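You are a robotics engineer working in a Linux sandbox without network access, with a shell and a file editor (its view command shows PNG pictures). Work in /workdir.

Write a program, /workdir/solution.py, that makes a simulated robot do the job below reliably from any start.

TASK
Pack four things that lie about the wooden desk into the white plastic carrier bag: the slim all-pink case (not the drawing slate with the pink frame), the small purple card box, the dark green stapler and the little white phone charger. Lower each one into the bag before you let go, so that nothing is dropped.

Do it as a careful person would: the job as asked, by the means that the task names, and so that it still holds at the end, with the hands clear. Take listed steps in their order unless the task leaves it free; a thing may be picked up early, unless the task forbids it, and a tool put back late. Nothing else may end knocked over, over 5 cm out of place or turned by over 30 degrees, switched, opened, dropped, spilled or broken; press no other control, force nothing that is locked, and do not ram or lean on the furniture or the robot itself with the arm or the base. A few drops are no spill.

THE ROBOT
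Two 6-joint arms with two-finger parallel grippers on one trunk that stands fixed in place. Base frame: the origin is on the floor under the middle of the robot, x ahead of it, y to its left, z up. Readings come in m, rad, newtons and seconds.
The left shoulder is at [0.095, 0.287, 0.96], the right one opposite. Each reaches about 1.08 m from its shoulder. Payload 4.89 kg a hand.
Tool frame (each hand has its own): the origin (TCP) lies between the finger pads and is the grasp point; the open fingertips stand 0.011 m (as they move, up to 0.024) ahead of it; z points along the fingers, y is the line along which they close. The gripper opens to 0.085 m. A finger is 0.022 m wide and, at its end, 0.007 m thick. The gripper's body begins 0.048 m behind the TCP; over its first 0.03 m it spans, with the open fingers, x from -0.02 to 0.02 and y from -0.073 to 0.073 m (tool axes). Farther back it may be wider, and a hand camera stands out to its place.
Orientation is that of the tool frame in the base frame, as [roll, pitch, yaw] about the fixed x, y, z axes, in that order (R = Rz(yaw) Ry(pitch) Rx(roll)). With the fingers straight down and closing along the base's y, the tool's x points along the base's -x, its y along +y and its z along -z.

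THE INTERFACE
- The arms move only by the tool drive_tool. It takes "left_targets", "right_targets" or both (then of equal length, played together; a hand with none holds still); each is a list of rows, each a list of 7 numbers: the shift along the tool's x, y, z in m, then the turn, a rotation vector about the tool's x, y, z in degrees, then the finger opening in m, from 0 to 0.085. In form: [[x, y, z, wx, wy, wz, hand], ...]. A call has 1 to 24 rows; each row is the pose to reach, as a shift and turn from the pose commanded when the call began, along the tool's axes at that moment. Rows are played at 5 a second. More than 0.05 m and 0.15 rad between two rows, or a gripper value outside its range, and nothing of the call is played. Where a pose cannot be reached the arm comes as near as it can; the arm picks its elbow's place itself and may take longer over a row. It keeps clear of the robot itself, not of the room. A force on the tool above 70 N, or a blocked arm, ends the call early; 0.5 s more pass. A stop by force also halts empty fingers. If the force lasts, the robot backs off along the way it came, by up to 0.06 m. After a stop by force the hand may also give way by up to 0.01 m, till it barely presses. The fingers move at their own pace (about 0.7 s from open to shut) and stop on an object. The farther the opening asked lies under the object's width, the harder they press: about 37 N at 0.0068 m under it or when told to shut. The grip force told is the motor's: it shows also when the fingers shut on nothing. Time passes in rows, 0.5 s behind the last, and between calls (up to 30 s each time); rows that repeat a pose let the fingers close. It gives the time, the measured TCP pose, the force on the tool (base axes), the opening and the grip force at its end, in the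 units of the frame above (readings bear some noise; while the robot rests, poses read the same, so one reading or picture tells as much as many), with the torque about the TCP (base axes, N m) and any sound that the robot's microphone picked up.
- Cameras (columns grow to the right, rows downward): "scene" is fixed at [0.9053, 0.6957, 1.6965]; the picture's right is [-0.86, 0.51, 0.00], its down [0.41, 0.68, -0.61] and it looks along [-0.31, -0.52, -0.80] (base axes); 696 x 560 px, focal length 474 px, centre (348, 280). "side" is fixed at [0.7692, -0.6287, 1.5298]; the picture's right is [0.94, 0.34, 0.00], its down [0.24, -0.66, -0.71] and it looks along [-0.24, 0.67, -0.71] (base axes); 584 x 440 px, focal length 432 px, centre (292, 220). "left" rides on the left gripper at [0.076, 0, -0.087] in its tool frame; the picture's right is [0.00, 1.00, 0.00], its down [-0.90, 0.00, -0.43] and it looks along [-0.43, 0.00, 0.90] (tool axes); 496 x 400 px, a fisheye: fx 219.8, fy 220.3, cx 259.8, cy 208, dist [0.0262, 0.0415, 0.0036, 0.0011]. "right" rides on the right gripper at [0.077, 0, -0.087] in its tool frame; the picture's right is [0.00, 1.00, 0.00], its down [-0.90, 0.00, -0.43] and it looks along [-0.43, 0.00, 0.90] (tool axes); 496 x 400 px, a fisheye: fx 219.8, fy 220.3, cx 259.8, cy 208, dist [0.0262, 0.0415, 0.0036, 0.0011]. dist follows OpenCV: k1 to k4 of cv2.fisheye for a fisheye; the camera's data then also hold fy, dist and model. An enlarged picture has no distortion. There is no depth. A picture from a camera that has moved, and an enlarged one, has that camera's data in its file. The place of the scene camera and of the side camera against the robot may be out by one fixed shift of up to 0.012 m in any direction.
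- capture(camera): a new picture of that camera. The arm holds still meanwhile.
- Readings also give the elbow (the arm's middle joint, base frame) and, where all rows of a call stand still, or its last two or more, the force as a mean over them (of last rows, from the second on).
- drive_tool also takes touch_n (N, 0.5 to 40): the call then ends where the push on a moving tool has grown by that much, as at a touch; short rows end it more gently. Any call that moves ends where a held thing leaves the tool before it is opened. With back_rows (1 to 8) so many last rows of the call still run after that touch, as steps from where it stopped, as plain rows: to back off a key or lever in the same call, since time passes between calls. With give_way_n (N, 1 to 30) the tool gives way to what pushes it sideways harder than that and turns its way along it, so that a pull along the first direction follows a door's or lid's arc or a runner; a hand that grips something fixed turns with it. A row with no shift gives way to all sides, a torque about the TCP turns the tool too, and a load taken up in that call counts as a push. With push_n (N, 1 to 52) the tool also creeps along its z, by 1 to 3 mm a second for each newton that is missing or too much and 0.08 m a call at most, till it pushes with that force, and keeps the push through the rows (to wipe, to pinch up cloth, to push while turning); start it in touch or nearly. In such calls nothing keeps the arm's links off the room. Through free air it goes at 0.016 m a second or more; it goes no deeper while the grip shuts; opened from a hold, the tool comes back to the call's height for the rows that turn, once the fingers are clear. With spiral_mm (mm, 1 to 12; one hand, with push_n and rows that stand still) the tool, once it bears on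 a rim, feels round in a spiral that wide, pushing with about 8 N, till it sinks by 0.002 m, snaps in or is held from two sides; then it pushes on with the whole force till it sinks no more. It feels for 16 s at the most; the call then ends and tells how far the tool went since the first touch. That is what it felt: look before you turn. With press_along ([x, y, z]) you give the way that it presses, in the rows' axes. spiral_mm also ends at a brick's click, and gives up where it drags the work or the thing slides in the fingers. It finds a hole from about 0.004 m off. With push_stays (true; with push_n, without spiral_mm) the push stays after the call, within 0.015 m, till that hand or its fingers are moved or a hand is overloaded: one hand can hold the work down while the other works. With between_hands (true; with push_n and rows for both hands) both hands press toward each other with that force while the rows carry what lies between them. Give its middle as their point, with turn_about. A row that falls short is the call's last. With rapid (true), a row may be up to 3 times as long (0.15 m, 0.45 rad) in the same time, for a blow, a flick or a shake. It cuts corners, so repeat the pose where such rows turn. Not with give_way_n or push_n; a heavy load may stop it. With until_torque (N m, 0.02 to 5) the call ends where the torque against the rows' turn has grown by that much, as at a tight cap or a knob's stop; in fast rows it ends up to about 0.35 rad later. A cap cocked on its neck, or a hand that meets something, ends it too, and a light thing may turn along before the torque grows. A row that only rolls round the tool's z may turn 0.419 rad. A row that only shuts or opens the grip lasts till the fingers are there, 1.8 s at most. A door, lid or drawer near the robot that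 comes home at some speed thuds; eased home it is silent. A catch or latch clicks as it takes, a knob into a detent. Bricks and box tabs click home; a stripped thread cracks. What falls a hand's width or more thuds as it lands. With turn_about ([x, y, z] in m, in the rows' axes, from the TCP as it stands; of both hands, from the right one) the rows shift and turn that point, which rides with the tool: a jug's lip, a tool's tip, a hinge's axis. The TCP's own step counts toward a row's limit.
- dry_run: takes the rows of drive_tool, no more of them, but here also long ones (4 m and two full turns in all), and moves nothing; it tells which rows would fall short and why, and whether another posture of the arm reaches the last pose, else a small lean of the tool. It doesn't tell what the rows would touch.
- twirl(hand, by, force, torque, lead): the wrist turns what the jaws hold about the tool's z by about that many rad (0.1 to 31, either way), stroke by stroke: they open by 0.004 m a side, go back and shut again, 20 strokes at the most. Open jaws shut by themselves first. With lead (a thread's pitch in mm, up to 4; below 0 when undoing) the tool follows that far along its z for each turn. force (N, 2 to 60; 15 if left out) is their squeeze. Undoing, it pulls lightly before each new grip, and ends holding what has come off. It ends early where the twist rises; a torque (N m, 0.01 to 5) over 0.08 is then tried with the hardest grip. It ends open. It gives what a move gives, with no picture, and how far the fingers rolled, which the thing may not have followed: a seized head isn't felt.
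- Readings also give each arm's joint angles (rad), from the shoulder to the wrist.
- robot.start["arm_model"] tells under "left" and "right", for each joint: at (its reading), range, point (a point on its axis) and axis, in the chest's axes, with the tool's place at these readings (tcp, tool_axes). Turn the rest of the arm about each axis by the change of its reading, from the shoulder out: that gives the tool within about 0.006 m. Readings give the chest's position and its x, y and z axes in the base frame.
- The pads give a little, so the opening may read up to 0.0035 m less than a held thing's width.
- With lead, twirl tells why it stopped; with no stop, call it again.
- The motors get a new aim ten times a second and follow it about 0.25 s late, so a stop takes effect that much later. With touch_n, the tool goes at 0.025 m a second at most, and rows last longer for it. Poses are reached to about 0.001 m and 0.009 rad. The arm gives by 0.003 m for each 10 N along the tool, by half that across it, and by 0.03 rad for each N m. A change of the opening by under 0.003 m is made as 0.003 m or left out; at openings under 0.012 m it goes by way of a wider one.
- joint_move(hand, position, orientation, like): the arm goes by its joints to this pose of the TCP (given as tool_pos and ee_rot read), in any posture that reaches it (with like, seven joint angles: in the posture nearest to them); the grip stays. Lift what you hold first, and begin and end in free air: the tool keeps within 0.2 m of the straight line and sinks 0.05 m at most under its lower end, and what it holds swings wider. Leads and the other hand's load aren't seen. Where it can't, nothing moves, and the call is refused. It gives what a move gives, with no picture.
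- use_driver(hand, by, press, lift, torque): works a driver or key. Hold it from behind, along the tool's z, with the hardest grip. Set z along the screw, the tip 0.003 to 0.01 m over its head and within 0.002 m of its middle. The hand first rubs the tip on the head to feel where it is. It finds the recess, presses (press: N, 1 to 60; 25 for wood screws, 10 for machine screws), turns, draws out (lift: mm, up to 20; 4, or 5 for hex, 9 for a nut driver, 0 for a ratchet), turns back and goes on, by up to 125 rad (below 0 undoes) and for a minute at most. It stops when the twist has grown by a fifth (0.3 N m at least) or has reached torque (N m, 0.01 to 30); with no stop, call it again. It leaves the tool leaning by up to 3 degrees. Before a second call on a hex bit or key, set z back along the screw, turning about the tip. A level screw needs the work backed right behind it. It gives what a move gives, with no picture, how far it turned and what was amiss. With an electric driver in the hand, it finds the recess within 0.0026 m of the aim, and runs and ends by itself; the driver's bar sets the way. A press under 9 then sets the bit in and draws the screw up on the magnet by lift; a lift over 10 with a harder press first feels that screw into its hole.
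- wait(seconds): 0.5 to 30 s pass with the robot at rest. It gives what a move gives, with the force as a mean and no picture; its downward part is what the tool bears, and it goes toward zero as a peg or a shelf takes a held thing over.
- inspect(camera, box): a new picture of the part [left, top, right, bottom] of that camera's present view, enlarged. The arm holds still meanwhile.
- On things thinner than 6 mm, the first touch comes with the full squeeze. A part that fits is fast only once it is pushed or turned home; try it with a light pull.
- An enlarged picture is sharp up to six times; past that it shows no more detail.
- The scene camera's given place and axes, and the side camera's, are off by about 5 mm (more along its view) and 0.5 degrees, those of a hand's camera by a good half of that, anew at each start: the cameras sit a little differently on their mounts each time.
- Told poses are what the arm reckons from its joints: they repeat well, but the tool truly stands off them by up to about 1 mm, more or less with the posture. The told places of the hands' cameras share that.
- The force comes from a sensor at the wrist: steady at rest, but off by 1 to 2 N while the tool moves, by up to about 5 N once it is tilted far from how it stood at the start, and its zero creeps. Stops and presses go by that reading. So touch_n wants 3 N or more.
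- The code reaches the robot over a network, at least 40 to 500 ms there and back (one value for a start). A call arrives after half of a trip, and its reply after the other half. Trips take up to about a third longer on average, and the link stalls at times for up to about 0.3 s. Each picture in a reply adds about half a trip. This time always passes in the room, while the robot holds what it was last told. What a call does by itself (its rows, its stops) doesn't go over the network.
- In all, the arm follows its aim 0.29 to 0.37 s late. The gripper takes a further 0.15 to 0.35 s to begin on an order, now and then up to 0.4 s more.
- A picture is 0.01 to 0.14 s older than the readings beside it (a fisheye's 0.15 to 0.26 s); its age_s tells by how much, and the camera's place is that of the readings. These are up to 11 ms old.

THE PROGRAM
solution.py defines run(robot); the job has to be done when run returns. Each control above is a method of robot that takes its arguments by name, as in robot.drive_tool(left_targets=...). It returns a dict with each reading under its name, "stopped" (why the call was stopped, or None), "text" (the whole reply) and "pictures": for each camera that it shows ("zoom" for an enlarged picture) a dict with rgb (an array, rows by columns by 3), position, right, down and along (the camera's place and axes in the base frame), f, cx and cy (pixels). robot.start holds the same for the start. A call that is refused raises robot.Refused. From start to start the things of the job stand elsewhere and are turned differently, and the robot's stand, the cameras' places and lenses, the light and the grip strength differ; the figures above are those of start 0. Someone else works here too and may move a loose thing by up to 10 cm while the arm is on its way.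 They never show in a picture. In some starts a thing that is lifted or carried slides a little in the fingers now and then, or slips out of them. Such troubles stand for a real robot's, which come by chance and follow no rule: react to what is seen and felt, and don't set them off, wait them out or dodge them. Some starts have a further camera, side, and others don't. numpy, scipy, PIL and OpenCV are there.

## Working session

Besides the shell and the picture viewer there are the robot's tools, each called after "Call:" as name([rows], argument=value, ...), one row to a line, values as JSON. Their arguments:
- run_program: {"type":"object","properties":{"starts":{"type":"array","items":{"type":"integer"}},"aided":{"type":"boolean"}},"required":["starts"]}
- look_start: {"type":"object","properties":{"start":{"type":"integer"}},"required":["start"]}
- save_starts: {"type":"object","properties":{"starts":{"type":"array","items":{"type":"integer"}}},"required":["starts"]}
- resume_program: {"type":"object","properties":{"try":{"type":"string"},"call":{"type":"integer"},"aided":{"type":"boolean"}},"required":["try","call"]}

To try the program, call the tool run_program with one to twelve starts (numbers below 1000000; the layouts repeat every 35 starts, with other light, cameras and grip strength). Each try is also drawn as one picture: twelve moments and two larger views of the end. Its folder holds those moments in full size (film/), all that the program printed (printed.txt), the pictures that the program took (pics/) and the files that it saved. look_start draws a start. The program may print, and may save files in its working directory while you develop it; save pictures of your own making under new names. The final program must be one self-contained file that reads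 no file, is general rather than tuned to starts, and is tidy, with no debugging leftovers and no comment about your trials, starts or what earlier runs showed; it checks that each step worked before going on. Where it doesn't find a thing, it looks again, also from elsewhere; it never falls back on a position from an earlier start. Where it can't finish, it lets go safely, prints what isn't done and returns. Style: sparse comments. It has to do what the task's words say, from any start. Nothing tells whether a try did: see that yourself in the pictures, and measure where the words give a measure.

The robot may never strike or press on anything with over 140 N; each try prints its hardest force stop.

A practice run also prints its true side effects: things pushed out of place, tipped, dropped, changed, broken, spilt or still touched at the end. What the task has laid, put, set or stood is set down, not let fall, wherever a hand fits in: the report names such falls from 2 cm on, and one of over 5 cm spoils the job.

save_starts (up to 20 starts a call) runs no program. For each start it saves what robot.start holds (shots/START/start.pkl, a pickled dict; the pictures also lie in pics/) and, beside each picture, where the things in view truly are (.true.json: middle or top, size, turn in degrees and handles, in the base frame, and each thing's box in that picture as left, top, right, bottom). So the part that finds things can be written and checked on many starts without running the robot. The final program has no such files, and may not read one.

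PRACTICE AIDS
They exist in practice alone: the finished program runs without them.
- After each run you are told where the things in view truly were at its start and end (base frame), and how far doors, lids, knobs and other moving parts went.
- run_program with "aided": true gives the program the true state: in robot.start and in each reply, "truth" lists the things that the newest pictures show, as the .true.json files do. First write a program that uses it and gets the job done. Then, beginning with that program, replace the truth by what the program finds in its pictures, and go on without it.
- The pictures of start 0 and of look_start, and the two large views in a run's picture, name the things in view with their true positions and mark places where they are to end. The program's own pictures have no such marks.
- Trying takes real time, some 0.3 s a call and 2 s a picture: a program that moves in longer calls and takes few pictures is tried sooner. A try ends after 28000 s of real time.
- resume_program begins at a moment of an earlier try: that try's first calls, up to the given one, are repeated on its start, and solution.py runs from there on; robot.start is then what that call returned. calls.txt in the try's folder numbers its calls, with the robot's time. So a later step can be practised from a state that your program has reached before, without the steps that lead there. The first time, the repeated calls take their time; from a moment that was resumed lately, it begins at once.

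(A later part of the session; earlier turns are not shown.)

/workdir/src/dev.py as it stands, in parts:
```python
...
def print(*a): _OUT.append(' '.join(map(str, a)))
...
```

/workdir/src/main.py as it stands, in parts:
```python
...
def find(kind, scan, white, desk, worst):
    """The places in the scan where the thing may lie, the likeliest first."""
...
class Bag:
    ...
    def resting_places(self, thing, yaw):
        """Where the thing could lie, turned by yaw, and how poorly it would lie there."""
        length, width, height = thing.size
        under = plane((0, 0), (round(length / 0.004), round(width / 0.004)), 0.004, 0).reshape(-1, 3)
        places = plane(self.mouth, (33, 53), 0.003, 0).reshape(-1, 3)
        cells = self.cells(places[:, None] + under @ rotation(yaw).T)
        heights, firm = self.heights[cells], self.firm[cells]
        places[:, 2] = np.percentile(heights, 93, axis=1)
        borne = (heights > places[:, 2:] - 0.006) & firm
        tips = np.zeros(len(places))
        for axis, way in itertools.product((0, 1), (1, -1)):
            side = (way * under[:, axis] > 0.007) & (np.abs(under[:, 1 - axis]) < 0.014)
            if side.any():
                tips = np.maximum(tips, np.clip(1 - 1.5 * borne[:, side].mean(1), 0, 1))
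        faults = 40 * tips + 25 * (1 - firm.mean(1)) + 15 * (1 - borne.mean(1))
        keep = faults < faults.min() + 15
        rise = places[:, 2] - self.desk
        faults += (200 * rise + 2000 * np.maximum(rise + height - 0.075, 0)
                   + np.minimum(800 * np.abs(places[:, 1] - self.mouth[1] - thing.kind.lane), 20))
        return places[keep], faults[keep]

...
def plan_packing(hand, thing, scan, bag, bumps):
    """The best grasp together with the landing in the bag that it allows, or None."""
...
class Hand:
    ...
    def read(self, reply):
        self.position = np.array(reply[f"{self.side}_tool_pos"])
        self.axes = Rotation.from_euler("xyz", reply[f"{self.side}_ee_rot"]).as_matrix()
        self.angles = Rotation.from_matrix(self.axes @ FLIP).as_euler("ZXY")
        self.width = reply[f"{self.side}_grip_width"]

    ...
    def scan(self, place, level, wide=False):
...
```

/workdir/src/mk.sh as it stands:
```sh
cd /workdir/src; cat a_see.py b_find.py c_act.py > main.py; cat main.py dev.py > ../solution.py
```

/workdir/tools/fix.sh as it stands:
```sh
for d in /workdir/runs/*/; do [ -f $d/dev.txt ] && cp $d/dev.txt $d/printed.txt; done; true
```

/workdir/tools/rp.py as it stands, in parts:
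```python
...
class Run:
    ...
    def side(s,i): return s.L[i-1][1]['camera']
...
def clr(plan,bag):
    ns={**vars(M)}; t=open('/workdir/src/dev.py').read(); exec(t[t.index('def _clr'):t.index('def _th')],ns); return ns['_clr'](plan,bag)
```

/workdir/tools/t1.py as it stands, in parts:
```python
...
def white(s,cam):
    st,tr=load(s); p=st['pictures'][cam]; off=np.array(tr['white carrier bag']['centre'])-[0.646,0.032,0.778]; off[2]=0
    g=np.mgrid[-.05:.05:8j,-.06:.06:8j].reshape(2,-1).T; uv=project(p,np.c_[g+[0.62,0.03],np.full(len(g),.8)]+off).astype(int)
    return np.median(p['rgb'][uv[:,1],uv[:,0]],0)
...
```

```bash
cd /workdir; ls runs/015_start58 runs/015_start58/film | head -50; cat tools/s2.py; cat tools/rp.py; python tools/s2.py 015_start58 | cut -c1-260 | head -70
```

```text
runs/015_start58:
calls.txt
dev.txt
film
film.png
log.pkl
pics
printed.txt
solution.py

runs/015_start58/film:
00_0s.png
01_41s.png
02_82s.png
03_129s.png
04_202s.png
05_289s.png
06_452s.png
07_638s.png
08_910s.png
09_1066s.png
10_1249s.png
11_1394s.png
import sys,re
# terse log: python s2.py RUN [first last]
for run in sys.argv[1].split(','):
    a,b=(int(sys.argv[2]),int(sys.argv[3])) if len(sys.argv)>2 else (0,9999)
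    print('==',run)
    for l in open(f'/workdir/runs/{run}/printed.txt'):
        l=l.rstrip(); m=re.match(r'\s*\[(?:\d+-)?(\d+)',l)
        if m and not a<=int(m[1])<=b: continue
        if re.search(r'\] (scan|calibrate|on_desk|get_bearings)',l): continue
        if 'shift_seen' in l and float(re.search(r'\d\.\d{4}|inf',l)[0])<0.004: continue
        l=re.sub(r'\[\d+-(\d+) t=\d+ cpu=[\d.]+\]',r'\1',l); l=re.sub(r' yaw None.*| z \[.*|walls \d+ contents \d+ ','',l)
        l=re.sub(r"stopped in row \d+ \(\w+ hand\): the force on the tool changed[^{]*",'touch ',l); l=re.sub(r"'\w+_tool_pos': |'\w+_grip_width': |'\w+_gripper_force': |'\w+_force': ",'',l)
        l=l.replace('plan_packing grasp','plan').replace('lower_into_bag released','lower').replace('expected touch at','exp').replace('look_into_bag','BAG').replace("'",'').replace(', ',' '); l=re.sub(r'(?<![0-9])0\.','.',l)
        print(l[:250])
import sys,time,types,re; sys.path.insert(0,'/workdir/src')
from common import *
from st2 import turbo, gridlines
import main as M
class Run:
    def __init__(s,name):
        s.name=name; s.start,s.L=pickle.load(open(f'/workdir/runs/{name}/log.pkl','rb'))
        fs=[f for f in sorted(glob.glob(f'/workdir/runs/{name}/pics/*.png')) if not os.path.basename(f).startswith('000')]
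        s.idx=[i for i,(n,kw,o) in enumerate(s.L,1) if n in('capture','inspect')]
        s.file=dict(zip(s.idx,fs[-len(s.idx):])); s.txt=open(f'/workdir/runs/{name}/printed.txt').read()
        s.err={m[0]:np.array(eval(m[1]))/1000 for m in re.findall(r'calibrate (\w+) (\[.*?\])',s.txt)}
        s.start['pictures']={c:{k:(np.array(v) if isinstance(v,list) else v) for k,v in lp(f'/workdir/runs/{name}/pics/000_{c}.png').items()} for c in('left','right')}
        s.hands={c:M.Hand(types.SimpleNamespace(start=s.start),c) for c in('left','right')}
        m=re.search(r'whites \[array\((\[.*?\]).*?array\((\[.*?\])',s.txt)
        if m: s.white={'left':np.array(eval(m[1])),'right':np.array(eval(m[2]))}
        s.scans=[(int(m[0]),m[1],'wide' in m[2]) for m in re.findall(r'\[\d+-(\d+) .*?\] scan (\w+) (.*)',s.txt)]
        s.bags=[int(m) for m in re.findall(r'\[\d+-(\d+) .*?\] look_into_bag',s.txt)]
    def side(s,i): return s.L[i-1][1]['camera']
    def pic(s,i,cal=True):
        p=dict(next(iter(s.L[i-1][2]['pictures'].values()))); p['rgb']=cv2.imread(s.file[i])[...,::-1].copy()
        p['axes']=np.array([p[k] for k in('right','down','along')]).T
        if cal: p['position']=p['position']+p['axes']@s.err.get(s.side(i),np.zeros(3))
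        return p
    def scan(s,last,level=0.725,cal=True):
        k=s.idx.index(last); P=[s.pic(i,cal) for i in s.idx[k-4:k+1]]
        return M.Scan(P,level,(0.25,0.42),0.002) if s.L[last-1][0]=='capture' else M.Scan(P,level,(.2,.2),.0013)
    def truth(s,i):
        T={t['name']:t for t in s.start.get('truth',[])}
        for n,kw,o in s.L[:i]:
            for t in o.get('truth',[]): T[t['name']]=t
        return T
    def bag(s,last,desk=0.725):
        sc=s.scan(last); w=s.white[s.side(last)]; return sc,M.Bag(sc,M.find_bag(sc,desk,w)[0],desk,w,M.KINDS)
def show(sc,w,hi=.93):
    col=turbo(sc.z,hi=hi); col[~sc.solid]//=3
    return [np.clip(sc.rgb/w*170,0,255).astype(np.uint8),col]
def showbag(bag,n=308):
    fl=turbo(bag.heights); fl[~bag.firm]//=3
    wl=np.zeros(bag.heights.shape); o=bag.contents[bag.contents[:,2]>bag.heights[bag.cells(bag.contents)]+.005]; fl[bag.cells(o)]=255; np.maximum.at(wl,bag.cells(bag.walls),bag.walls[:,2]); fl[wl>0]=turbo(wl)[wl>0]
    return gridlines(cv2.resize(fl[20:110,20:110],(n,n),interpolation=0),bag.mouth[0]-.135,bag.mouth[1]-.135,.27/n)


def clr(plan,bag):
    ns={**vars(M)}; t=open('/workdir/src/dev.py').read(); exec(t[t.index('def _clr'):t.index('def _th')],ns); return ns['_clr'](plan,bag)
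== 015_start58
48 BAG mouth [.651 .026] top .914 seen [] TRUE [.696 .032 .778]
58 plan yaw -1.55 tilt .0 open .076 tips [.0 .0 .003] cost .3 | spot [.681 .072 .738] yaw -.30 roll .35 cost 8.4 risk 4.2 clr {wall: [20 27 36 19 15 13] cont: [57 999 46 43 120 38]}
65 pick False width .0764 at [.7504 .5483 .774] TRUE [.72 .455 .76] yaw -91.0 tilt 0
87 plan yaw 1.55 tilt .0 open .076 tips [.0 .0 .003] cost .3 | spot [.681 .072 .738] yaw -.30 roll .35 cost 8.4 risk 4.2 clr {wall: [20 27 36 19 15 13] cont: [57 999 46 43 120 38]}
95 pick True width .06 at [.7193 .4537 .7899] TRUE [.719 .455 .78] yaw -91.0 tilt 0
  [101] STOP touch {[.6796 .065 .759] [.1 .1 1.9] .06 43.8}
104 lower True exp [.6792 .0651 .7591] TRUE [.683 .075 .74] yaw 165.0 tilt 0
114 BAG mouth [.651 .024] top .913 seen [card box] TRUE [.696 .032 .778]
125 plan yaw -1.57 tilt .1 open .055 tips [-.03 .0 .0045] cost 4.1 | spot [.66 -.004 .732] yaw .00 roll -.21 cost 9.0 risk 3.2 clr {wall: [15 15 37 31 20 16] cont: [14 999 95 80 98 14]}
133 pick True width .0359 at [.6288 -.1533 .7738] TRUE [.628 -.18 .758] yaw -89.0 tilt 0
  [139] STOP touch {[.6336 .0013 .7586] [-.1 -.5 -.1] .0359 43.6}
142 lower True exp [.6331 .0013 .7585] TRUE [.661 -.004 .74] yaw -1.0 tilt 0
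152 BAG mouth [.642 .017] top .913 seen [card box pink case] TRUE [.693 .031 .775]
162 plan yaw .08 tilt -.2 open .044 tips [.0 .0 .0053] cost 8.7 | spot [.651 -.008 .752] yaw -.15 roll -.21 cost 21.0 risk 1.7 clr {wall: [19 13 37 34 15 25]}
170 pick True width .034 at [.7607 -.2697 .7698] TRUE [.773 -.269 .756] yaw -85.0 tilt 0
179 lower True exp [.6469 -.0015 .7788] TRUE [.66 -.006 .761] yaw -98.0 tilt 0
189 BAG mouth [.636 .011] top .896 seen [card box pink case] TRUE [.69 .03 .774]
200 plan yaw 1.26 tilt .0 open .046 tips [-.015 .0 .018] cost 1.5 | spot [.652 .039 .731] yaw -.30 roll .21 cost 175.5 risk 164.3 clr {wall: [11 0 32 22 33 2] cont: [4 0 94 80 96 0]}
210 BAG mouth [.632 .008] top .899 seen [card box pink case] TRUE [.69 .03 .774]
220 plan yaw 1.26 tilt -.1 open .046 tips [.0 .0 .0188] cost .5 | spot [.648 .033 .731] yaw -.15 roll .21 cost 206.4 risk 193.7 clr {wall: [14 0 20 11 28 0] cont: [3 0 27 34 79 0]}
228 pick True width .0268 at [.8336 .4957 .8105] TRUE [.834 .497 .782] yaw -108.0 tilt 0
  [233] STOP touch {[.6444 .016 .814] [-.3 -.2 1.4] .0268 44.8}
235 lower False exp [.6448 .024 .7729] TRUE [.64 -.018 .973] yaw 172.0 tilt 12
  [241] STOP touch {[.8347 .4957 .7909] [.0 -.5 1.2] .0268 45.0}
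243 empty_hand [.0376 .0412]
254 BAG mouth [.626 .009] top .892 seen [card box pink case] TRUE [.689 .029 .773]
264 plan yaw 1.27 tilt -.1 open .046 tips [.0 .0 .0195] cost .8 | spot [.657 .035 .732] yaw -.15 roll .28 cost 212.7 risk 199.2 clr {wall: [8 0 10 4 23 0] cont: [4 1 10 19 78 0]}
272 pick True width .0268 at [.8333 .4941 .8125] TRUE [.834 .498 .782] yaw -107.0 tilt 0
  [277] STOP touch {[.6503 .0116 .8161] [-.5 .2 2.9] .0268 44.6}
279 lower False exp [.6515 .0237 .7738] TRUE [.647 -.031 .964] yaw 171.0 tilt 16
  [286] STOP touch {[.833 .4942 .7927] [.3 .0 1.4] .0268 44.3}
288 empty_hand [.0376 .0412]
299 BAG mouth [.644 -.002] top .861 seen [card box pink case] TRUE [.69 .027 .767]
309 plan yaw 1.27 tilt .0 open .046 tips [.0 .0 .018] cost .3 | spot [.633 -.044 .733] yaw -.30 roll -.35 cost 255.4 risk 226.4 clr {wall: [0 2 39 38 31 0] cont: [0 16 41 74 61 0]}
317 pick True width .0268 at [.8334 .4987 .8095] TRUE [.833 .498 .782] yaw -107.0 tilt 0
  [322] STOP touch {[.6419 -.0157 .8133] [.0 .2 .3] .0268 44.9}
324 lower False exp [.6371 -.0305 .7719] TRUE [.654 .026 .934] yaw 163.0 tilt 20
  [331] STOP touch {[.8336 .499 .79] [-.5 .2 1.4] .0268 45.5}
333 empty_hand [.0376 .0412]
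344 BAG mouth [.642 -.004] top .863 seen [card box pink case] TRUE [.689 .027 .767]
354 plan yaw 1.29 tilt .0 open .046 tips [-.0075 .0 .018] cost .9 | spot [.635 -.046 .733] yaw -.15 roll -.35 cost 184.8 risk 157.0 clr {wall: [0 3 40 43 34 0] cont: [0 999 47 69 72 0]}
362 pick True width .0268 at [.8309 .4917 .8098] TRUE [.833 .499 .782] yaw -107.0 tilt 1
  [367] STOP touch {[.6329 -.0151 .8134] [-.2 -.1 -.2] .0268 44.2}
369 lower False exp [.6299 -.0305 .7722] TRUE [.646 .028 .936] yaw 171.0 tilt 20
  [376] STOP touch {[.8308 .4915 .7905] [.0 .0 -.1] .0268 44.2}
378 empty_hand [.0376 .0412]
389 BAG mouth [.642 -.004] top .865 seen [card box pink case] TRUE [.689 .027 .767]
399 plan yaw 1.29 tilt .0 open .046 tips [.0 .0 .018] cost .3 | spot [.629 -.046 .733] yaw -.30 roll -.35 cost 213.3 risk 185.1 clr {wall: [0 1 38 38 31 0] cont: [0 999 45 73 63 0]}
407 pick True width .0268 at [.8321 .499 .8105] TRUE [.832 .499 .782] yaw -106.0 tilt 0
  [412] STOP touch {[.6381 -.018 .8145] [-.4 .1 .0] .0268 45.3}
414 lower False exp [.6328 -.0321 .7719] TRUE [.651 .025 .937] yaw 163.0 tilt 20
  [421] STOP touch {[.8323 .4994 .7912] [-.5 .7 1.6] .0268 44.3}
423 empty_hand [.0376 .0412]
434 BAG mouth [.641 -.004] top .864 seen [card box pink case] TRUE [.689 .027 .767]
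444 plan yaw 1.29 tilt .0 open .046 tips [-.015 .0 .018] cost 1.5 | spot [.634 -.046 .733] yaw -.15 roll -.35 cost 188.0 risk 159.4 clr {wall: [0 3 39 42 38 1] cont: [0 999 44 64 75 0]}
452 pick True width .0268 at [.8278 .4857 .8098] TRUE [.832 .5 .783] yaw -106.0 tilt 0
  [457] STOP touch {[.6242 -.0146 .8117] [-.1 -.1 -2.2] .0268 45.3}
459 lower False exp [.6213 -.0296 .7721] TRUE [.646 .028 .938] yaw 172.0 tilt 20
  [466] STOP touch {[.8273 .4853 .7891] [-.2 .4 .1] .0268 44.5}
468 empty_hand [.0376 .0412]
479 BAG mouth [.641 -.004] top .865 seen [card box pink case] TRUE [.689 .027 .767]
489 plan yaw 1.29 tilt -.1 open .046 tips [-.0075 .0 .0195] cost 1.4 | spot [.644 -.044 .733] yaw .00 roll -.35 cost 153.5 risk 128.1 clr {wall: [6 3 38 55 25 6] cont: [0 999 41 60 78 0]}
497 pick True width .0268 at [.8278 .4901 .8103] TRUE [.831 .501 .782] yaw -106.0 tilt 0
  [502] STOP touch {[.6334 -.0142 .812] [.0 -.1 -4.0] .0268 44.5}
504 lower False exp [.6332 -.0288 .7737] TRUE [.644 .031 .938] yaw 180.0 tilt 20
  [511] STOP touch {[.8279 .4901 .7912] [.0 .1 1.1] .0268 44.7}
513 empty_hand [.0376 .0412]
524 BAG mouth [.639 -.004] top .865 seen [card box pink case] TRUE [.689 .027 .767]
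534 plan yaw 1.29 tilt .0 open .046 tips [-.015 .0 .018] cost 1.5 | spot [.638 -.046 .733] yaw -.15 roll -.35 cost 170.7 risk 142.9 clr {wall: [6 4 39 44 33 0] cont: [0 999 44 65 73 2]}
```

View /workdir/runs/015_start58/film.png

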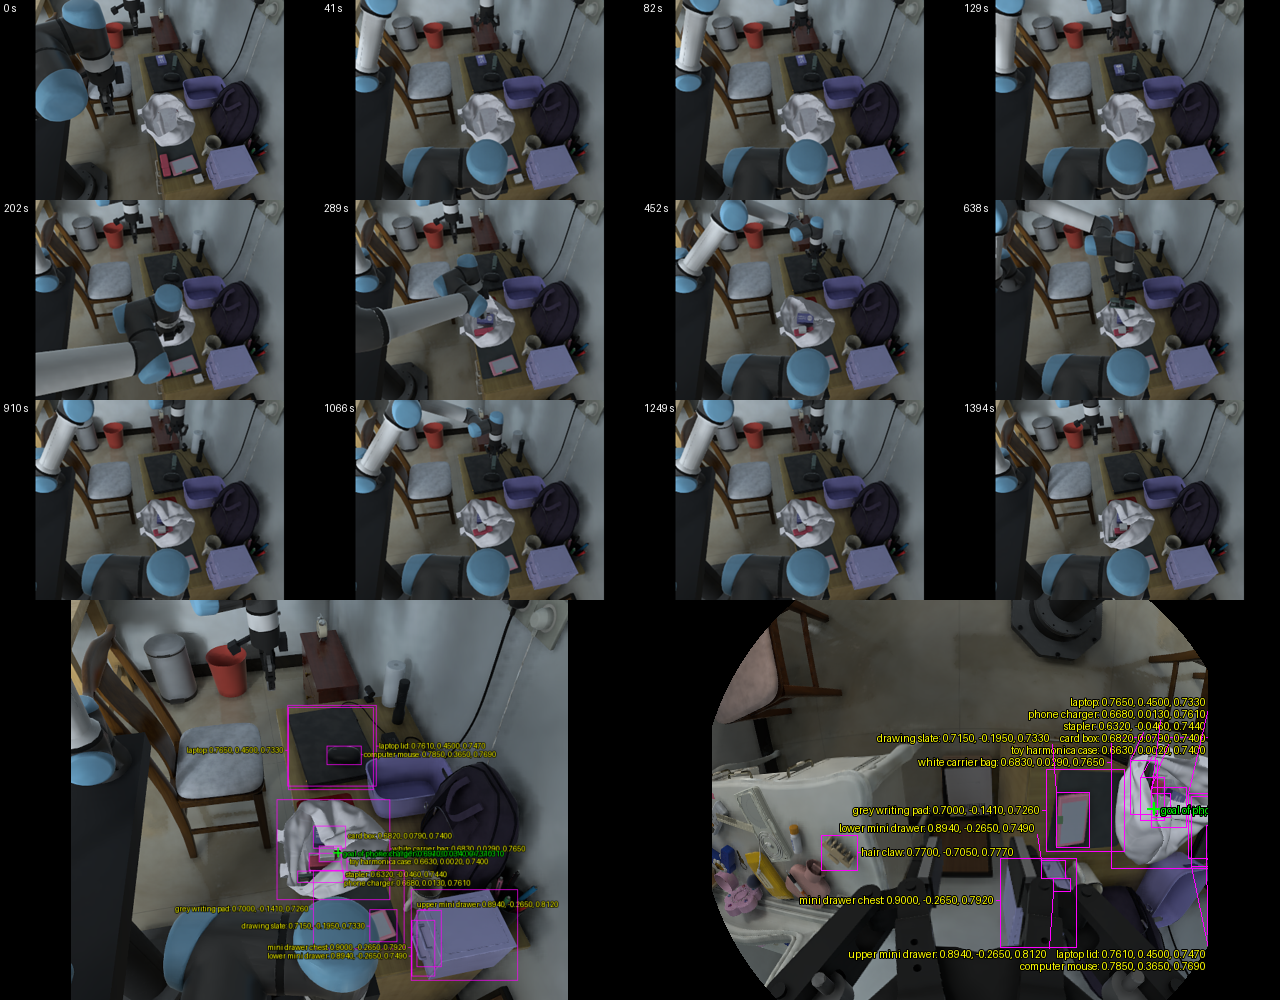

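```bash
cd /workdir; cat tools/t19.py; cat tools/t8.py; cat tools/t30.py; cd tools; python t19.py 015_start58:0 015_start58:1 015_start58:2 015_start58:3
```

```text
from rp import *
rows=[]
for a in sys.argv[1:]:
    name,i=a.split(':'); r=Run(name); sc,bag=r.bag(r.bags[int(i)]); w=r.white[r.side(r.bags[int(i)])]
    rows.append(np.hstack([*show(sc,w),showbag(bag)]))
cv2.imwrite('/workdir/viz/a.png',np.vstack(rows)[...,::-1])
from rp import *
from dataclasses import replace
import copy
for name,lasts in (('008_start0',(59,99,179,139)),('008_start33',(59,99,180,140))):
    r=Run(name); sc,bag=r.bag(r.bags[0]); print(name,bag.mouth,bag.kinds)
    for k,last in zip(M.KINDS,lasts):
        sc=r.scan(last); h=r.side(last); th=M.find(k,sc,r.white[h],.725,3)[0]; t=time.time()
        o=M.plan_packing(r.hands[h],th,sc,bag,[]); l=o.laid
        print(f'  {k.name[:5]} grasp {o.grasp.yaw:.2f} tilt {o.grasp.tilt:.1f} open {o.grasp.opening:.3f} {np.round(o.grasp.tips,3)} c{o.grasp.cost:.1f} | {np.round((l.foot-[*bag.mouth,.729])*1000)} {l.yaw:.2f}/{l.roll:.2f} cost {o.cost:.1f} risk {o.risk:.1f} {clr(o,bag)} t{time.time()-t:.1f}')
        z=l.foot[2]-abs(np.sin(l.roll))*k.size[1]/2+k.size[2]
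        bag.add(k,M.plane((0,0),(round(k.size[0]/.0013),round(k.size[1]/.0013)),.0013,0).reshape(-1,3)@M.rotation(l.yaw).T+[*l.foot[:2],z])
from rp import *
for a in sys.argv[1:]:
    name,lo,hi=a.split(':'); r=Run(name); prev=None; print(name)
    for i in range(int(lo),int(hi)):
        n,kw,o=r.L[i-1]; T={t['name']:t for t in o.get('truth',[])}
        b=T.get('white carrier bag')
        if not b: continue
        cur=(b['centre'],b['top_z'] if 'top_z' in b else b.get('foot_top_z'),b['corners'][1:3])
        side=[k.split('_')[0] for k in kw if k.endswith('_targets')]
        if cur!=prev: print(' ',i,n[:5],round(o.get('time',0)),o.get(side[0]+'_tool_pos') if side else '',o.get(side[0]+'_grip_width') if side else '',*cur)
        prev=cur
```

View /workdir/viz/a.png

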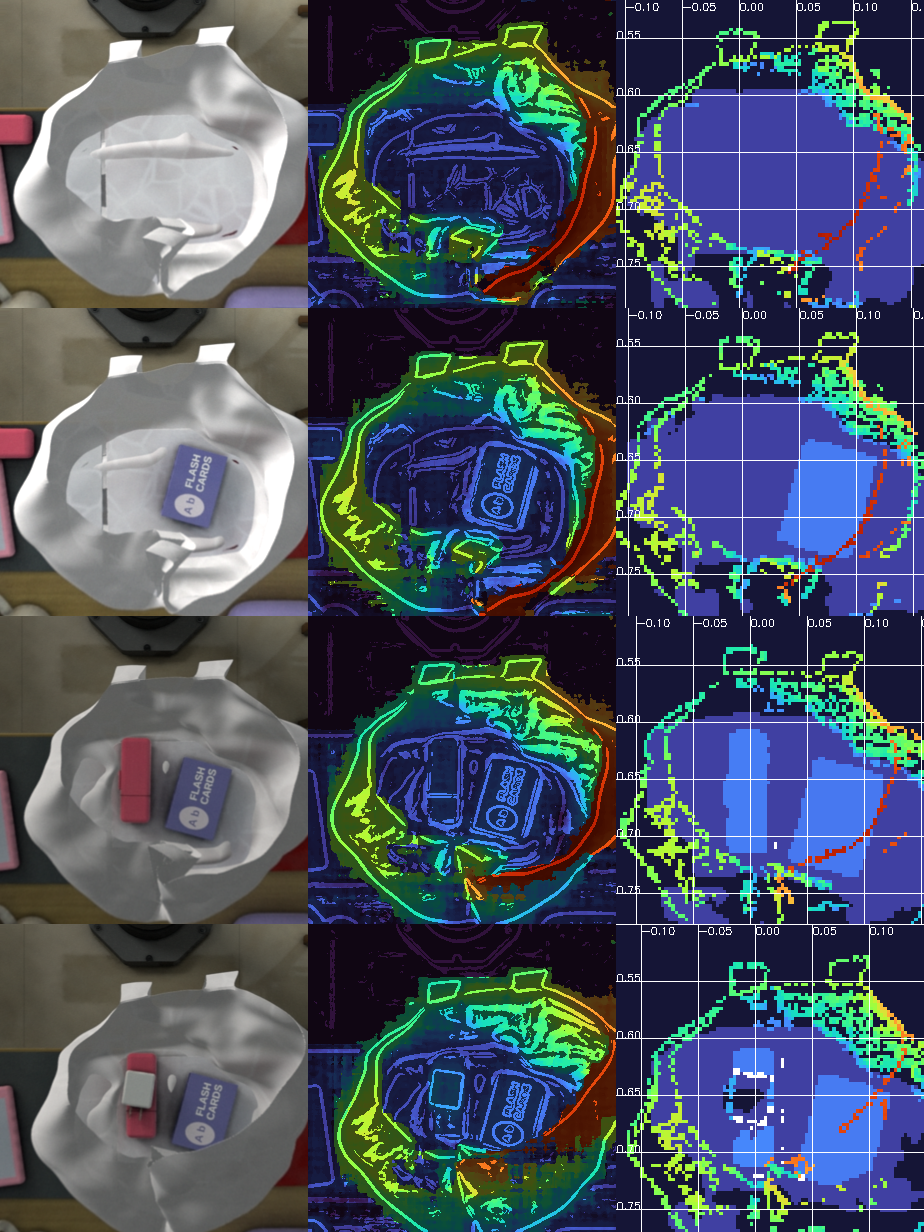

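```bash
cd /workdir/tools; cat > t32.py <<'EOF'
from rp import *
src=open('/workdir/src/main.py').read()
cases=[]
for name in sys.argv[1].split(','):
    r=Run(name)
    plans=[int(m) for m in re.findall(r'\[\d+-(\d+) .*?\] plan_packing',r.txt)]
    for bi in [int(b) for b in sys.argv[2].split(',')]:
        last=r.bags[bi]; sc,bag=r.bag(last); p=[q for q in plans if q>last][0]
        s2=r.scan(p); h=r.side(p); k=[k for k in M.KINDS if k.name=='stapler'][0]
        th=M.find(k,s2,r.white[h],.725,3)[0]
        cases.append((name,bi,r.hands[h],th,s2,bag))
for name,bi,h,th,s2,bag in cases:
    t=time.time(); o=M.plan_packing(h,th,s2,bag,[]); l=o.laid
    print(name,bi,f'grasp {o.grasp.yaw:.2f} tilt {o.grasp.tilt:.2f} {np.round(o.grasp.tips,3)} c{o.grasp.cost:.1f} | {np.round(l.foot,3)} {l.yaw:.2f}/{l.roll:.2f} cost {o.cost:.1f} risk {o.risk:.1f} {clr(o,bag)} t{time.time()-t:.1f}')
EOF
python t32.py 015_start58,012_start23,015_start57 3
cp ../src/b_find.py /tmp/b_find.bak; sed -i 's/keep = faults < faults.min() + 15/keep = faults < faults.min() + 45/' ../src/b_find.py; sh ../src/mk.sh; python t32.py 015_start58,012_start23,015_start57 3; python t32.py 015_start58 4,5,6
```

```text
015_start58 3 grasp 1.26 tilt -0.14 [0.008 0.    0.02 ] c1.4 | [0.651 0.035 0.732] -0.15/0.21 cost 169.8 risk 154.3 {'wall': [10, 0, 27, 11, 24, 0], 'cont': [6, 0, 89, 85, 83, 0]} t23.3
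012_start23 3 grasp 1.25 tilt 0.00 [-0.015  0.     0.018] c1.5 | [0.678 0.064 0.754] -0.60/0.35 cost 97.3 risk 72.1 {'wall': [10, 33, 31, 36, 15, 2], 'cont': [999, 27, 107, 95, 113, 26]} t23.4
015_start57 3 grasp 1.57 tilt 0.00 [-0.015  0.     0.018] c1.5 | [0.622 0.072 0.753] 0.30/0.28 cost 41.5 risk 16.4 {'wall': [12, 17, 36, 25, 57, 7], 'cont': [999, 33, 107, 119, 96, 17]} t21.5
015_start58 3 grasp 1.26 tilt -0.14 [-0.008  0.     0.02 ] c1.4 | [0.654 0.057 0.75 ] 0.60/0.14 cost 74.1 risk 14.4 {'wall': [19, 12, 16, 6, 51, 6], 'cont': [999, 8, 110, 107, 97, 7]} t59.5
012_start23 3 grasp 1.25 tilt 0.00 [0.    0.    0.018] c0.3 | [0.655 0.062 0.754] 0.15/0.35 cost 79.8 risk 28.3 {'wall': [19, 13, 16, 7, 55, 4], 'cont': [999, 18, 103, 98, 99, 29]} t57.8
015_start57 3 grasp 1.57 tilt 0.00 [-0.015  0.     0.018] c1.5 | [0.622 0.072 0.753] 0.30/0.28 cost 41.5 risk 16.4 {'wall': [12, 17, 36, 25, 57, 7], 'cont': [999, 33, 107, 119, 96, 17]} t23.7
015_start58 4 grasp 1.26 tilt -0.14 [-0.008  0.     0.02 ] c1.4 | [0.655 0.052 0.751] 0.45/0.07 cost 99.4 risk 39.3 {'wall': [10, 10, 12, 2, 47, 2], 'cont': [999, 9, 18, 0, 91, 0]} t59.0
015_start58 5 grasp 1.27 tilt -0.14 [-0.008  0.     0.02 ] c1.4 | [0.649 0.05  0.75 ] 0.60/0.07 cost 115.7 risk 58.8 {'wall': [13, 7, 11, 1, 51, 0], 'cont': [17, 8, 3, 0, 76, 0]} t55.5
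015_start58 6 grasp 1.27 tilt 0.00 [0.    0.    0.018] c0.3 | [ 0.633 -0.044  0.734] -0.30/-0.35 cost 255.2 risk 225.9 {'wall': [0, 2, 39, 39, 32, 0], 'cont': [0, 15, 42, 76, 61, 0]} t60.2
```

```bash
cd /workdir; grep -n "keep" src/b_find.py; sh src/mk.sh; tail -3 solution.py
```

```text
220:        keep = faults < faults.min() + 45
224:        return places[keep], faults[keep]
316:    """Ways to take the thing that keep the hand clear of its neighbours and of the bag, the best first."""
    open('dev.txt', 'w').write('\n'.join(_OUT) + '\n'); t = '\n'.join(_OUT)
    _print('picks', t.count('] pick True'), 'failed', t.count('] pick False'), 'kept', t.count('released False'), _OUT[-1][-600:])
    _pk.dump(({k: v for k, v in robot.start.items() if k != 'pictures'}, _LOG), open('log.pkl', 'wb'))
```

Call:
run_program(starts=[58,23,93,128], aided=true)

```text
start 58: the program ran to its end; ended at 404 s after 230 calls; force stops 0; side effects: none; picture: runs/016_start58/film.png
truly, at the start (base frame, m): toy harmonica case middle [0.628, -0.18, 0.738], turned -90.0 degrees; white carrier bag middle [0.696, 0.032, 0.778]; card box middle [0.751, 0.549, 0.76], turned -89.0 degrees; stapler middle [0.835, 0.497, 0.762], turned -108.0 degrees; phone charger middle [0.773, -0.269, 0.736], turned -85.0 degrees; computer mouse middle [0.785, 0.365, 0.769], turned 70.0 degrees; laptop lid middle [0.761, 0.45, 0.747], turned to -0.0 degrees (shut 0.0, open 125.0); laptop middle [0.765, 0.45, 0.733], turned -87.0 degrees; green stapler arm middle [0.834, 0.494, 0.783], turned to -0.0 degrees (shut 0.0, open 6.0)
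truly, at the end (base frame, m): toy harmonica case middle [0.658, 0.001, 0.74], turned 5.0 degrees; white carrier bag middle [0.695, 0.033, 0.776]; card box middle [0.681, 0.072, 0.74], turned -15.0 degrees; stapler middle [0.674, 0.071, 0.762], turned -153.0 degrees; phone charger middle [0.646, 0.004, 0.761], turned -108.0 degrees; laptop lid middle [0.761, 0.45, 0.747], turned to -0.0 degrees (shut 0.0, open 125.0); computer mouse middle [0.785, 0.365, 0.769], turned 70.0 degrees; laptop middle [0.765, 0.45, 0.733], turned -87.0 degrees; drawing slate middle [0.715, -0.195, 0.733], turned -82.0 degrees; eraser middle [0.86, -0.255, 0.805], turned -75.0 degrees; upper mini drawer middle [0.894, -0.265, 0.812], slid to 0.0 (shut 0.0, open 0.105); grey writing pad middle [0.7, -0.141, 0.726], turned -90.0 degrees; eraser middle [0.86, -0.275, 0.742], turned -75.0 degrees; mini drawer chest middle [0.9, -0.265, 0.792], turned -90.0 degrees; lower mini drawer middle [0.894, -0.265, 0.749], slid to 0.0 (shut 0.0, open 0.105); hair claw middle [0.77, -0.705, 0.777], turned -140.0 degrees
truly, parts that move: laptop lid turns from 0 (shut) to 125 (open) degrees: -0 at the start, -0 to -0 on the way, -0 at the end; green stapler arm turns from 0 (shut) to 6 (open) degrees: -0 at the start, -0 to -0 on the way, -0 at the end; upper mini drawer slides from 0 (shut) to 105 (open) mm: 0 at the start, 0 to 0 on the way, 0 at the end; lower mini drawer slides from 0 (shut) to 105 (open) mm: 0 at the start, 0 to 0 on the way, 0 at the end; torch button slides from 0 (shut) to 2 (open) mm: -0 at the start, -0 to -0 on the way, -0 at the end; top desk drawer slides from 0 (shut) to 292 (open) mm: 0 at the start, 0 to 0 on the way, 0 at the end
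picks 4 failed 1 kept 0 All four things are in the bag.

start 23: the program ran to its end; ended at 410 s after 228 calls; force stops 0; side effects: none; picture: runs/016_start23/film.png
truly, at the start (base frame, m): toy harmonica case middle [0.628, -0.18, 0.738], turned -90.0 degrees; white carrier bag middle [0.696, 0.032, 0.778]; card box middle [0.751, 0.549, 0.76], turned -89.0 degrees; stapler middle [0.835, 0.497, 0.762], turned -108.0 degrees; phone charger middle [0.773, -0.269, 0.736], turned -85.0 degrees
truly, at the end (base frame, m): toy harmonica case middle [0.659, -0.002, 0.74], turned -2.0 degrees; white carrier bag middle [0.695, 0.032, 0.776]; card box middle [0.682, 0.073, 0.74], turned -15.0 degrees; stapler middle [0.667, 0.062, 0.762], turned -161.0 degrees; phone charger middle [0.65, -0.003, 0.761], turned -109.0 degrees; laptop lid middle [0.761, 0.45, 0.747], turned to -0.0 degrees (shut 0.0, open 125.0); computer mouse middle [0.785, 0.365, 0.769], turned 70.0 degrees; laptop middle [0.765, 0.45, 0.733], turned -87.0 degrees; drawing slate middle [0.715, -0.195, 0.733], turned -82.0 degrees; eraser middle [0.86, -0.255, 0.805], turned -75.0 degrees; upper mini drawer middle [0.894, -0.265, 0.812], slid to 0.0 (shut 0.0, open 0.105); grey writing pad middle [0.7, -0.141, 0.726], turned -90.0 degrees; eraser middle [0.86, -0.275, 0.742], turned -75.0 degrees; mini drawer chest middle [0.9, -0.265, 0.792], turned -90.0 degrees; lower mini drawer middle [0.894, -0.265, 0.749], slid to 0.0 (shut 0.0, open 0.105); hair claw middle [0.77, -0.705, 0.777], turned -140.0 degrees
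truly, parts that move: laptop lid turns from 0 (shut) to 125 (open) degrees: -0 at the start, -0 to -0 on the way, -0 at the end; green stapler arm turns from 0 (shut) to 6 (open) degrees: -0 at the start, -0 to -0 on the way, -0 at the end; upper mini drawer slides from 0 (shut) to 105 (open) mm: 0 at the start, 0 to 0 on the way, 0 at the end; lower mini drawer slides from 0 (shut) to 105 (open) mm: 0 at the start, 0 to 0 on the way, 0 at the end; torch button slides from 0 (shut) to 2 (open) mm: -0 at the start, -0 to -0 on the way, -0 at the end; keyboard tray slides from 0 (shut) to 240 (open) mm: 0 at the start, 0 to 0 on the way, 0 at the end; top desk drawer slides from 0 (shut) to 292 (open) mm: 0 at the start, 0 to 0 on the way, 0 at the end
picks 4 failed 1 kept 0 All four things are in the bag.

start 93: the program ran to its end; ended at 356 s after 200 calls; force stops 0; side effects: none; picture: runs/016_start93/film.png
truly, at the start (base frame, m): toy harmonica case middle [0.628, -0.18, 0.738], turned -90.0 degrees; white carrier bag middle [0.696, 0.032, 0.778]; card box middle [0.751, 0.549, 0.76], turned -89.0 degrees; stapler middle [0.835, 0.497, 0.762], turned -108.0 degrees; phone charger middle [0.773, -0.269, 0.736], turned -85.0 degrees
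truly, at the end (base frame, m): toy harmonica case middle [0.665, -0.002, 0.74], turned 1.0 degrees; white carrier bag middle [0.694, 0.033, 0.776]; card box middle [0.68, 0.072, 0.74], turned -18.0 degrees; stapler middle [0.666, 0.06, 0.762], turned 173.0 degrees; phone charger middle [0.654, 0.0, 0.761], turned -112.0 degrees; laptop lid middle [0.761, 0.45, 0.747], turned to -0.0 degrees (shut 0.0, open 125.0); computer mouse middle [0.785, 0.365, 0.769], turned 70.0 degrees; laptop middle [0.765, 0.45, 0.733], turned -87.0 degrees; drawing slate middle [0.715, -0.195, 0.733], turned -82.0 degrees; eraser middle [0.86, -0.255, 0.805], turned -75.0 degrees; upper mini drawer middle [0.894, -0.265, 0.812], slid to 0.0 (shut 0.0, open 0.105); grey writing pad middle [0.7, -0.141, 0.726], turned -90.0 degrees; eraser middle [0.86, -0.275, 0.742], turned -75.0 degrees; mini drawer chest middle [0.9, -0.265, 0.792], turned -90.0 degrees; lower mini drawer middle [0.894, -0.265, 0.749], slid to 0.0 (shut 0.0, open 0.105); hair claw middle [0.77, -0.705, 0.777], turned -140.0 degrees
truly, parts that move: laptop lid turns from 0 (shut) to 125 (open) degrees: -0 at the start, -0 to -0 on the way, -0 at the end; green stapler arm turns from 0 (shut) to 6 (open) degrees: -0 at the start, -0 to -0 on the way, -0 at the end; upper mini drawer slides from 0 (shut) to 105 (open) mm: 0 at the start, 0 to 0 on the way, 0 at the end; lower mini drawer slides from 0 (shut) to 105 (open) mm: 0 at the start, 0 to 0 on the way, 0 at the end; torch button slides from 0 (shut) to 2 (open) mm: -0 at the start, -0 to -0 on the way, -0 at the end; keyboard tray slides from 0 (shut) to 240 (open) mm: 0 at the start, 0 to 0 on the way, 0 at the end; top desk drawer slides from 0 (shut) to 292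 (open) mm: 0 at the start, 0 to 0 on the way, 0 at the end
picks 4 failed 0 kept 0 All four things are in the bag.

start 128: the program ran to its end; ended at 395 s after 199 calls; force stops 0; side effects: none; picture: runs/016_start128/film.png
truly, at the start (base frame, m): toy harmonica case middle [0.628, -0.18, 0.738], turned -90.0 degrees; white carrier bag middle [0.696, 0.032, 0.778]; card box middle [0.751, 0.549, 0.76], turned -89.0 degrees; stapler middle [0.835, 0.497, 0.762], turned -108.0 degrees; phone charger middle [0.773, -0.269, 0.736], turned -85.0 degrees
truly, at the end (base frame, m): toy harmonica case middle [0.66, -0.002, 0.74], turned 2.0 degrees; white carrier bag middle [0.693, 0.031, 0.776]; card box middle [0.677, 0.078, 0.74], turned -6.0 degrees; stapler middle [0.666, 0.062, 0.762], turned -169.0 degrees; phone charger middle [0.651, -0.005, 0.761], turned -119.0 degrees; laptop lid middle [0.761, 0.45, 0.747], turned to -0.0 degrees (shut 0.0, open 125.0); computer mouse middle [0.785, 0.365, 0.769], turned 70.0 degrees; laptop middle [0.765, 0.45, 0.733], turned -87.0 degrees; drawing slate middle [0.715, -0.195, 0.733], turned -82.0 degrees; eraser middle [0.86, -0.255, 0.805], turned -75.0 degrees; upper mini drawer middle [0.894, -0.265, 0.812], slid to 0.0 (shut 0.0, open 0.105); grey writing pad middle [0.7, -0.141, 0.726], turned -90.0 degrees; eraser middle [0.86, -0.275, 0.742], turned -75.0 degrees; mini drawer chest middle [0.9, -0.265, 0.792], turned -90.0 degrees; hair claw middle [0.77, -0.705, 0.777], turned -140.0 degrees; lower mini drawer middle [0.894, -0.265, 0.749], slid to 0.0 (shut 0.0, open 0.105)
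truly, parts that move: laptop lid turns from 0 (shut) to 125 (open) degrees: -0 at the start, -0 to -0 on the way, -0 at the end; green stapler arm turns from 0 (shut) to 6 (open) degrees: -0 at the start, -0 to -0 on the way, -0 at the end; upper mini drawer slides from 0 (shut) to 105 (open) mm: 0 at the start, 0 to 0 on the way, 0 at the end; lower mini drawer slides from 0 (shut) to 105 (open) mm: 0 at the start, 0 to 0 on the way, 0 at the end; torch button slides from 0 (shut) to 2 (open) mm: -0 at the start, -0 to -0 on the way, -0 at the end; top desk drawer slides from 0 (shut) to 292 (open) mm: 0 at the start, 0 to 0 on the way, 0 at the end
picks 4 failed 0 kept 0 All four things are in the bag.
```

```bash
cd /workdir; sh tools/fix.sh; python tools/s2.py 016_start58,016_start23,016_start93,016_start128 | grep -E "==|BAG|plan" | cut -c1-230; cd tools; python t19.py 016_start58:-1 016_start23:-1 016_start93:-1 016_start128:-1
```

```text
== 016_start58
48 BAG mouth [.651 .026] top .916 seen [] TRUE [.696 .032 .778]
58 plan yaw -1.55 tilt .0 open .076 tips [.0 .0 .003] cost .3 | spot [.682 .072 .74] yaw -.30 roll .35 cost 7.8 risk 3.6 clr {wall: [20 26 34 17 14 12] cont: [56 999 46 43 120 38]}
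87 plan yaw -1.53 tilt .0 open .076 tips [.0 .0 .003] cost .3 | spot [.682 .072 .74] yaw -.30 roll .35 cost 7.8 risk 3.6 clr {wall: [20 26 34 17 14 12] cont: [56 999 46 43 120 38]}
115 BAG mouth [.649 .027] top .920 seen [card box] TRUE [.696 .032 .777]
126 plan yaw -1.57 tilt .1 open .055 tips [-.03 .0 .0045] cost 5.4 | spot [.659 -.001 .733] yaw .15 roll -.21 cost 11.9 risk 4.4 clr {wall: [15 15 35 34 21 19] cont: [12 999 94 78 99 3]}
154 BAG mouth [.645 .029] top .917 seen [pink case card box] TRUE [.695 .032 .776]
164 plan yaw .09 tilt -.2 open .044 tips [.0 .0 .0053] cost 11.6 | spot [.639 .002 .751] yaw -.30 roll -.07 cost 24.6 risk 5.2 clr {wall: [17 9 29 52 13 24]}
191 BAG mouth [.645 .029] top .916 seen [pink case card box] TRUE [.695 .032 .776]
202 plan yaw 1.26 tilt .0 open .046 tips [-.015 .0 .018] cost 1.5 | spot [.673 .075 .753] yaw .45 roll .28 cost 31.6 risk 10.7 clr {wall: [11 10 33 30 65 10] cont: [999 16 107 111 97 19]}
229 BAG mouth [.645 .026] top .917 seen [stapler pink case card box] TRUE [.695 .033 .776]
== 016_start23
48 BAG mouth [.652 .027] top .913 seen [] TRUE [.696 .032 .778]
58 plan yaw -1.55 tilt .0 open .076 tips [.0 .0 .003] cost .3 | spot [.683 .073 .739] yaw -.30 roll .35 cost 8.1 risk 3.8 clr {wall: [18 28 36 18 15 13] cont: [79 999 62 48 138 53]}
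87 plan yaw -1.51 tilt .0 open .076 tips [.0 .0 .003] cost .4 | spot [.683 .073 .739] yaw -.30 roll .35 cost 8.1 risk 3.8 clr {wall: [18 28 36 18 15 13] cont: [79 999 62 48 138 53]}
114 BAG mouth [.653 .026] top .917 seen [card box] TRUE [.696 .032 .778]
125 plan yaw -1.57 tilt .2 open .055 tips [-.03 .0 .0053] cost 4.8 | spot [.662 -.002 .733] yaw .00 roll -.21 cost 10.5 risk 4.0 clr {wall: [14 15 29 18 19 12] cont: [8 999 91 74 96 9]}
152 BAG mouth [.645 .027] top .922 seen [pink case card box] TRUE [.695 .032 .776]
162 plan yaw .08 tilt -.2 open .050 tips [.0 .0 .0053] cost 1.8 | spot [.642 -.0 .753] yaw -.30 roll -.07 cost 12.4 risk 3.4 clr {wall: [22 11 33 53 16 25] cont: [84 34 80 77 120 68]}
189 BAG mouth [.646 .028] top .921 seen [pink case card box] TRUE [.695 .032 .776]
200 plan yaw 1.25 tilt -.1 open .046 tips [.0 .0 .0195] cost .9 | spot [.665 .069 .753] yaw .30 roll .28 cost 35.3 risk 10.5 clr {wall: [13 14 39 26 41 9] cont: [999 19 104 108 88 21]}
227 BAG mouth [.647 .026] top .918 seen [pink case stapler card box] TRUE [.695 .032 .776]
== 016_start93
48 BAG mouth [.653 .026] top .915 seen [] TRUE [.696 .032 .778]
58 plan yaw -1.55 tilt .0 open .076 tips [.0 .0 .003] cost .3 | spot [.68 .072 .74] yaw -.30 roll .35 cost 9.6 risk 5.4 clr {wall: [20 27 37 19 13 10] cont: [52 999 45 44 118 38]}
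85 BAG mouth [.652 .024] top .919 seen [card box] TRUE [.696 .033 .777]
96 plan yaw -1.57 tilt .1 open .055 tips [-.03 .0 .0045] cost 6.3 | spot [.661 -.004 .734] yaw .15 roll -.21 cost 15.0 risk 6.6 clr {wall: [13 12 34 31 20 13] cont: [12 999 93 78 99 3]}
124 BAG mouth [.646 .025] top .920 seen [card box pink case] TRUE [.694 .033 .775]
134 plan yaw .08 tilt -.2 open .050 tips [.0 .0 .0053] cost 1.4 | spot [.643 -.002 .751] yaw -.30 roll -.07 cost 14.9 risk 5.4 clr {wall: [19 9 27 53 15 23]}
161 BAG mouth [.646 .027] top .916 seen [card box pink case] TRUE [.694 .033 .775]
172 plan yaw 1.26 tilt .0 open .046 tips [.0 .0 .018] cost .3 | spot [.667 .065 .749] yaw -.15 roll .28 cost 27.6 risk 13.6 clr {wall: [17 17 48 34 37 7] cont: [999 18 104 101 99 35]}
199 BAG mouth [.644 .024] top .918 seen [stapler pink case] TRUE [.694 .033 .776]
== 016_start128
48 BAG mouth [.65 .028] top .913 seen [] TRUE [.696 .032 .778]
58 plan yaw -1.55 tilt .0 open .076 tips [.0 .0 .003] cost .3 | spot [.678 .074 .74] yaw -.15 roll .35 cost 7.6 risk 3.8 clr {wall: [18 21 31 15 13 11] cont: [58 130 41 35 118 34]}
85 BAG mouth [.649 .025] top .914 seen [card box] TRUE [.695 .032 .777]
96 plan yaw -1.57 tilt .1 open .055 tips [-.03 .0 .0045] cost 5.8 | spot [.658 -.003 .734] yaw .15 roll -.21 cost 13.1 risk 5.2 clr {wall: [18 10 32 29 22 18] cont: [14 91 60 51 100 14]}
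123 BAG mouth [.644 .023] top .917 seen [pink case card box] TRUE [.694 .031 .775]
133 plan yaw .09 tilt -.2 open .050 tips [.0 .0 .0053] cost 4.8 | spot [.644 -.005 .752] yaw -.45 roll -.07 cost 16.1 risk 3.5 clr {wall: [23 12 30 47 14 20]}
160 BAG mouth [.644 .022] top .918 seen [pink case card box] TRUE [.694 .031 .776]
171 plan yaw 1.26 tilt .0 open .046 tips [-.015 .0 .018] cost 1.5 | spot [.667 .067 .757] yaw .15 roll .35 cost 35.1 risk 10.8 clr {wall: [13 14 40 31 57 10] cont: [999 23 100 100 96 32]}
198 BAG mouth [.642 .023] top .914 seen [stapler pink case card box] TRUE [.693 .031 .776]
```

View /workdir/viz/a.png

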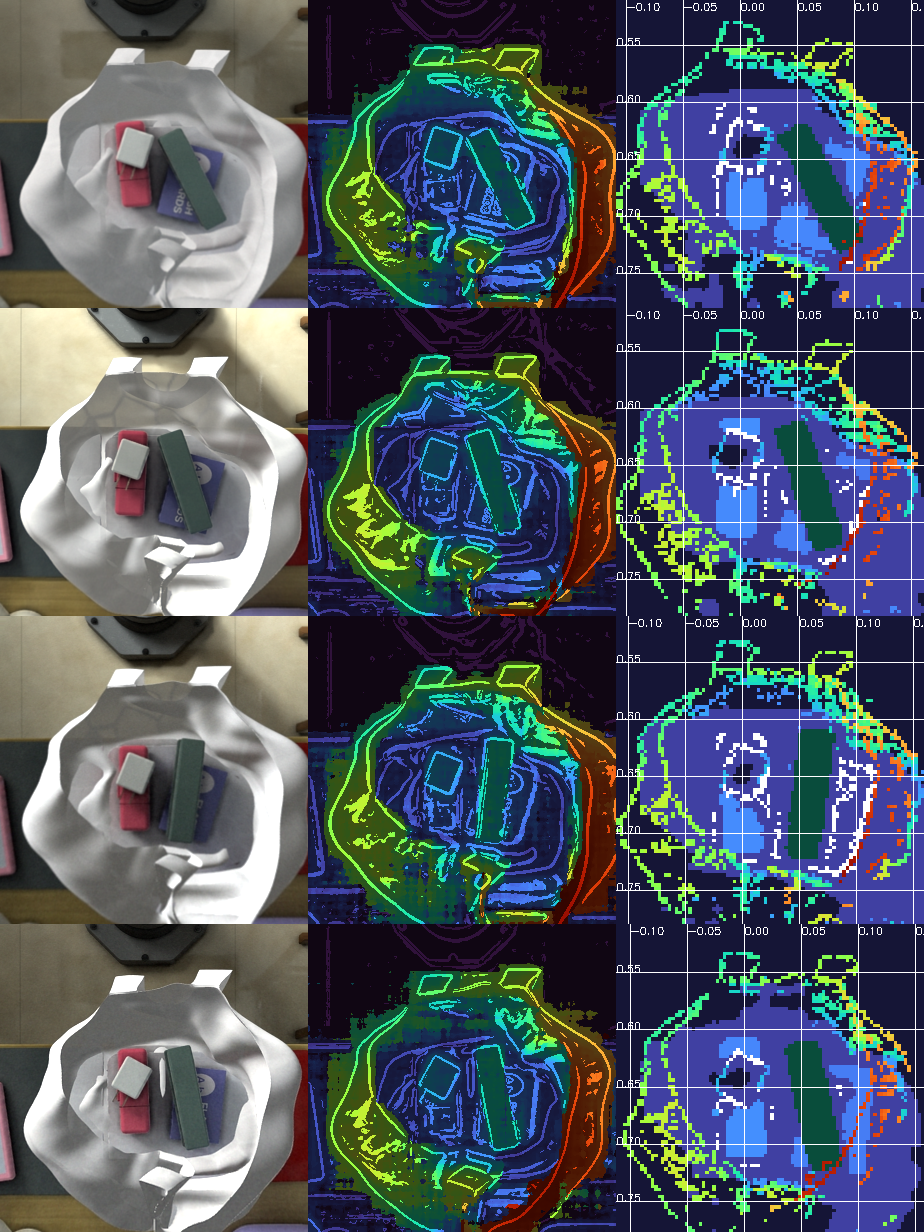

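```bash
cd /workdir; sh src/mk.sh; cp src/main.py solution.py; python -m pyflakes solution.py 2>&1 | head; awk 'length>120' solution.py | wc -l; grep -nE "open\(|pickle|truth|print" solution.py; md5sum solution.py
```

```text
python3.13: No module named pyflakes
0
895:        print("Not packed: " + ", ".join(missing) if missing else "All four things are in the bag.")
903:        print("Stopped early:", error)
fdff4fac9762c5703af4180043f7e2b9  solution.py
```

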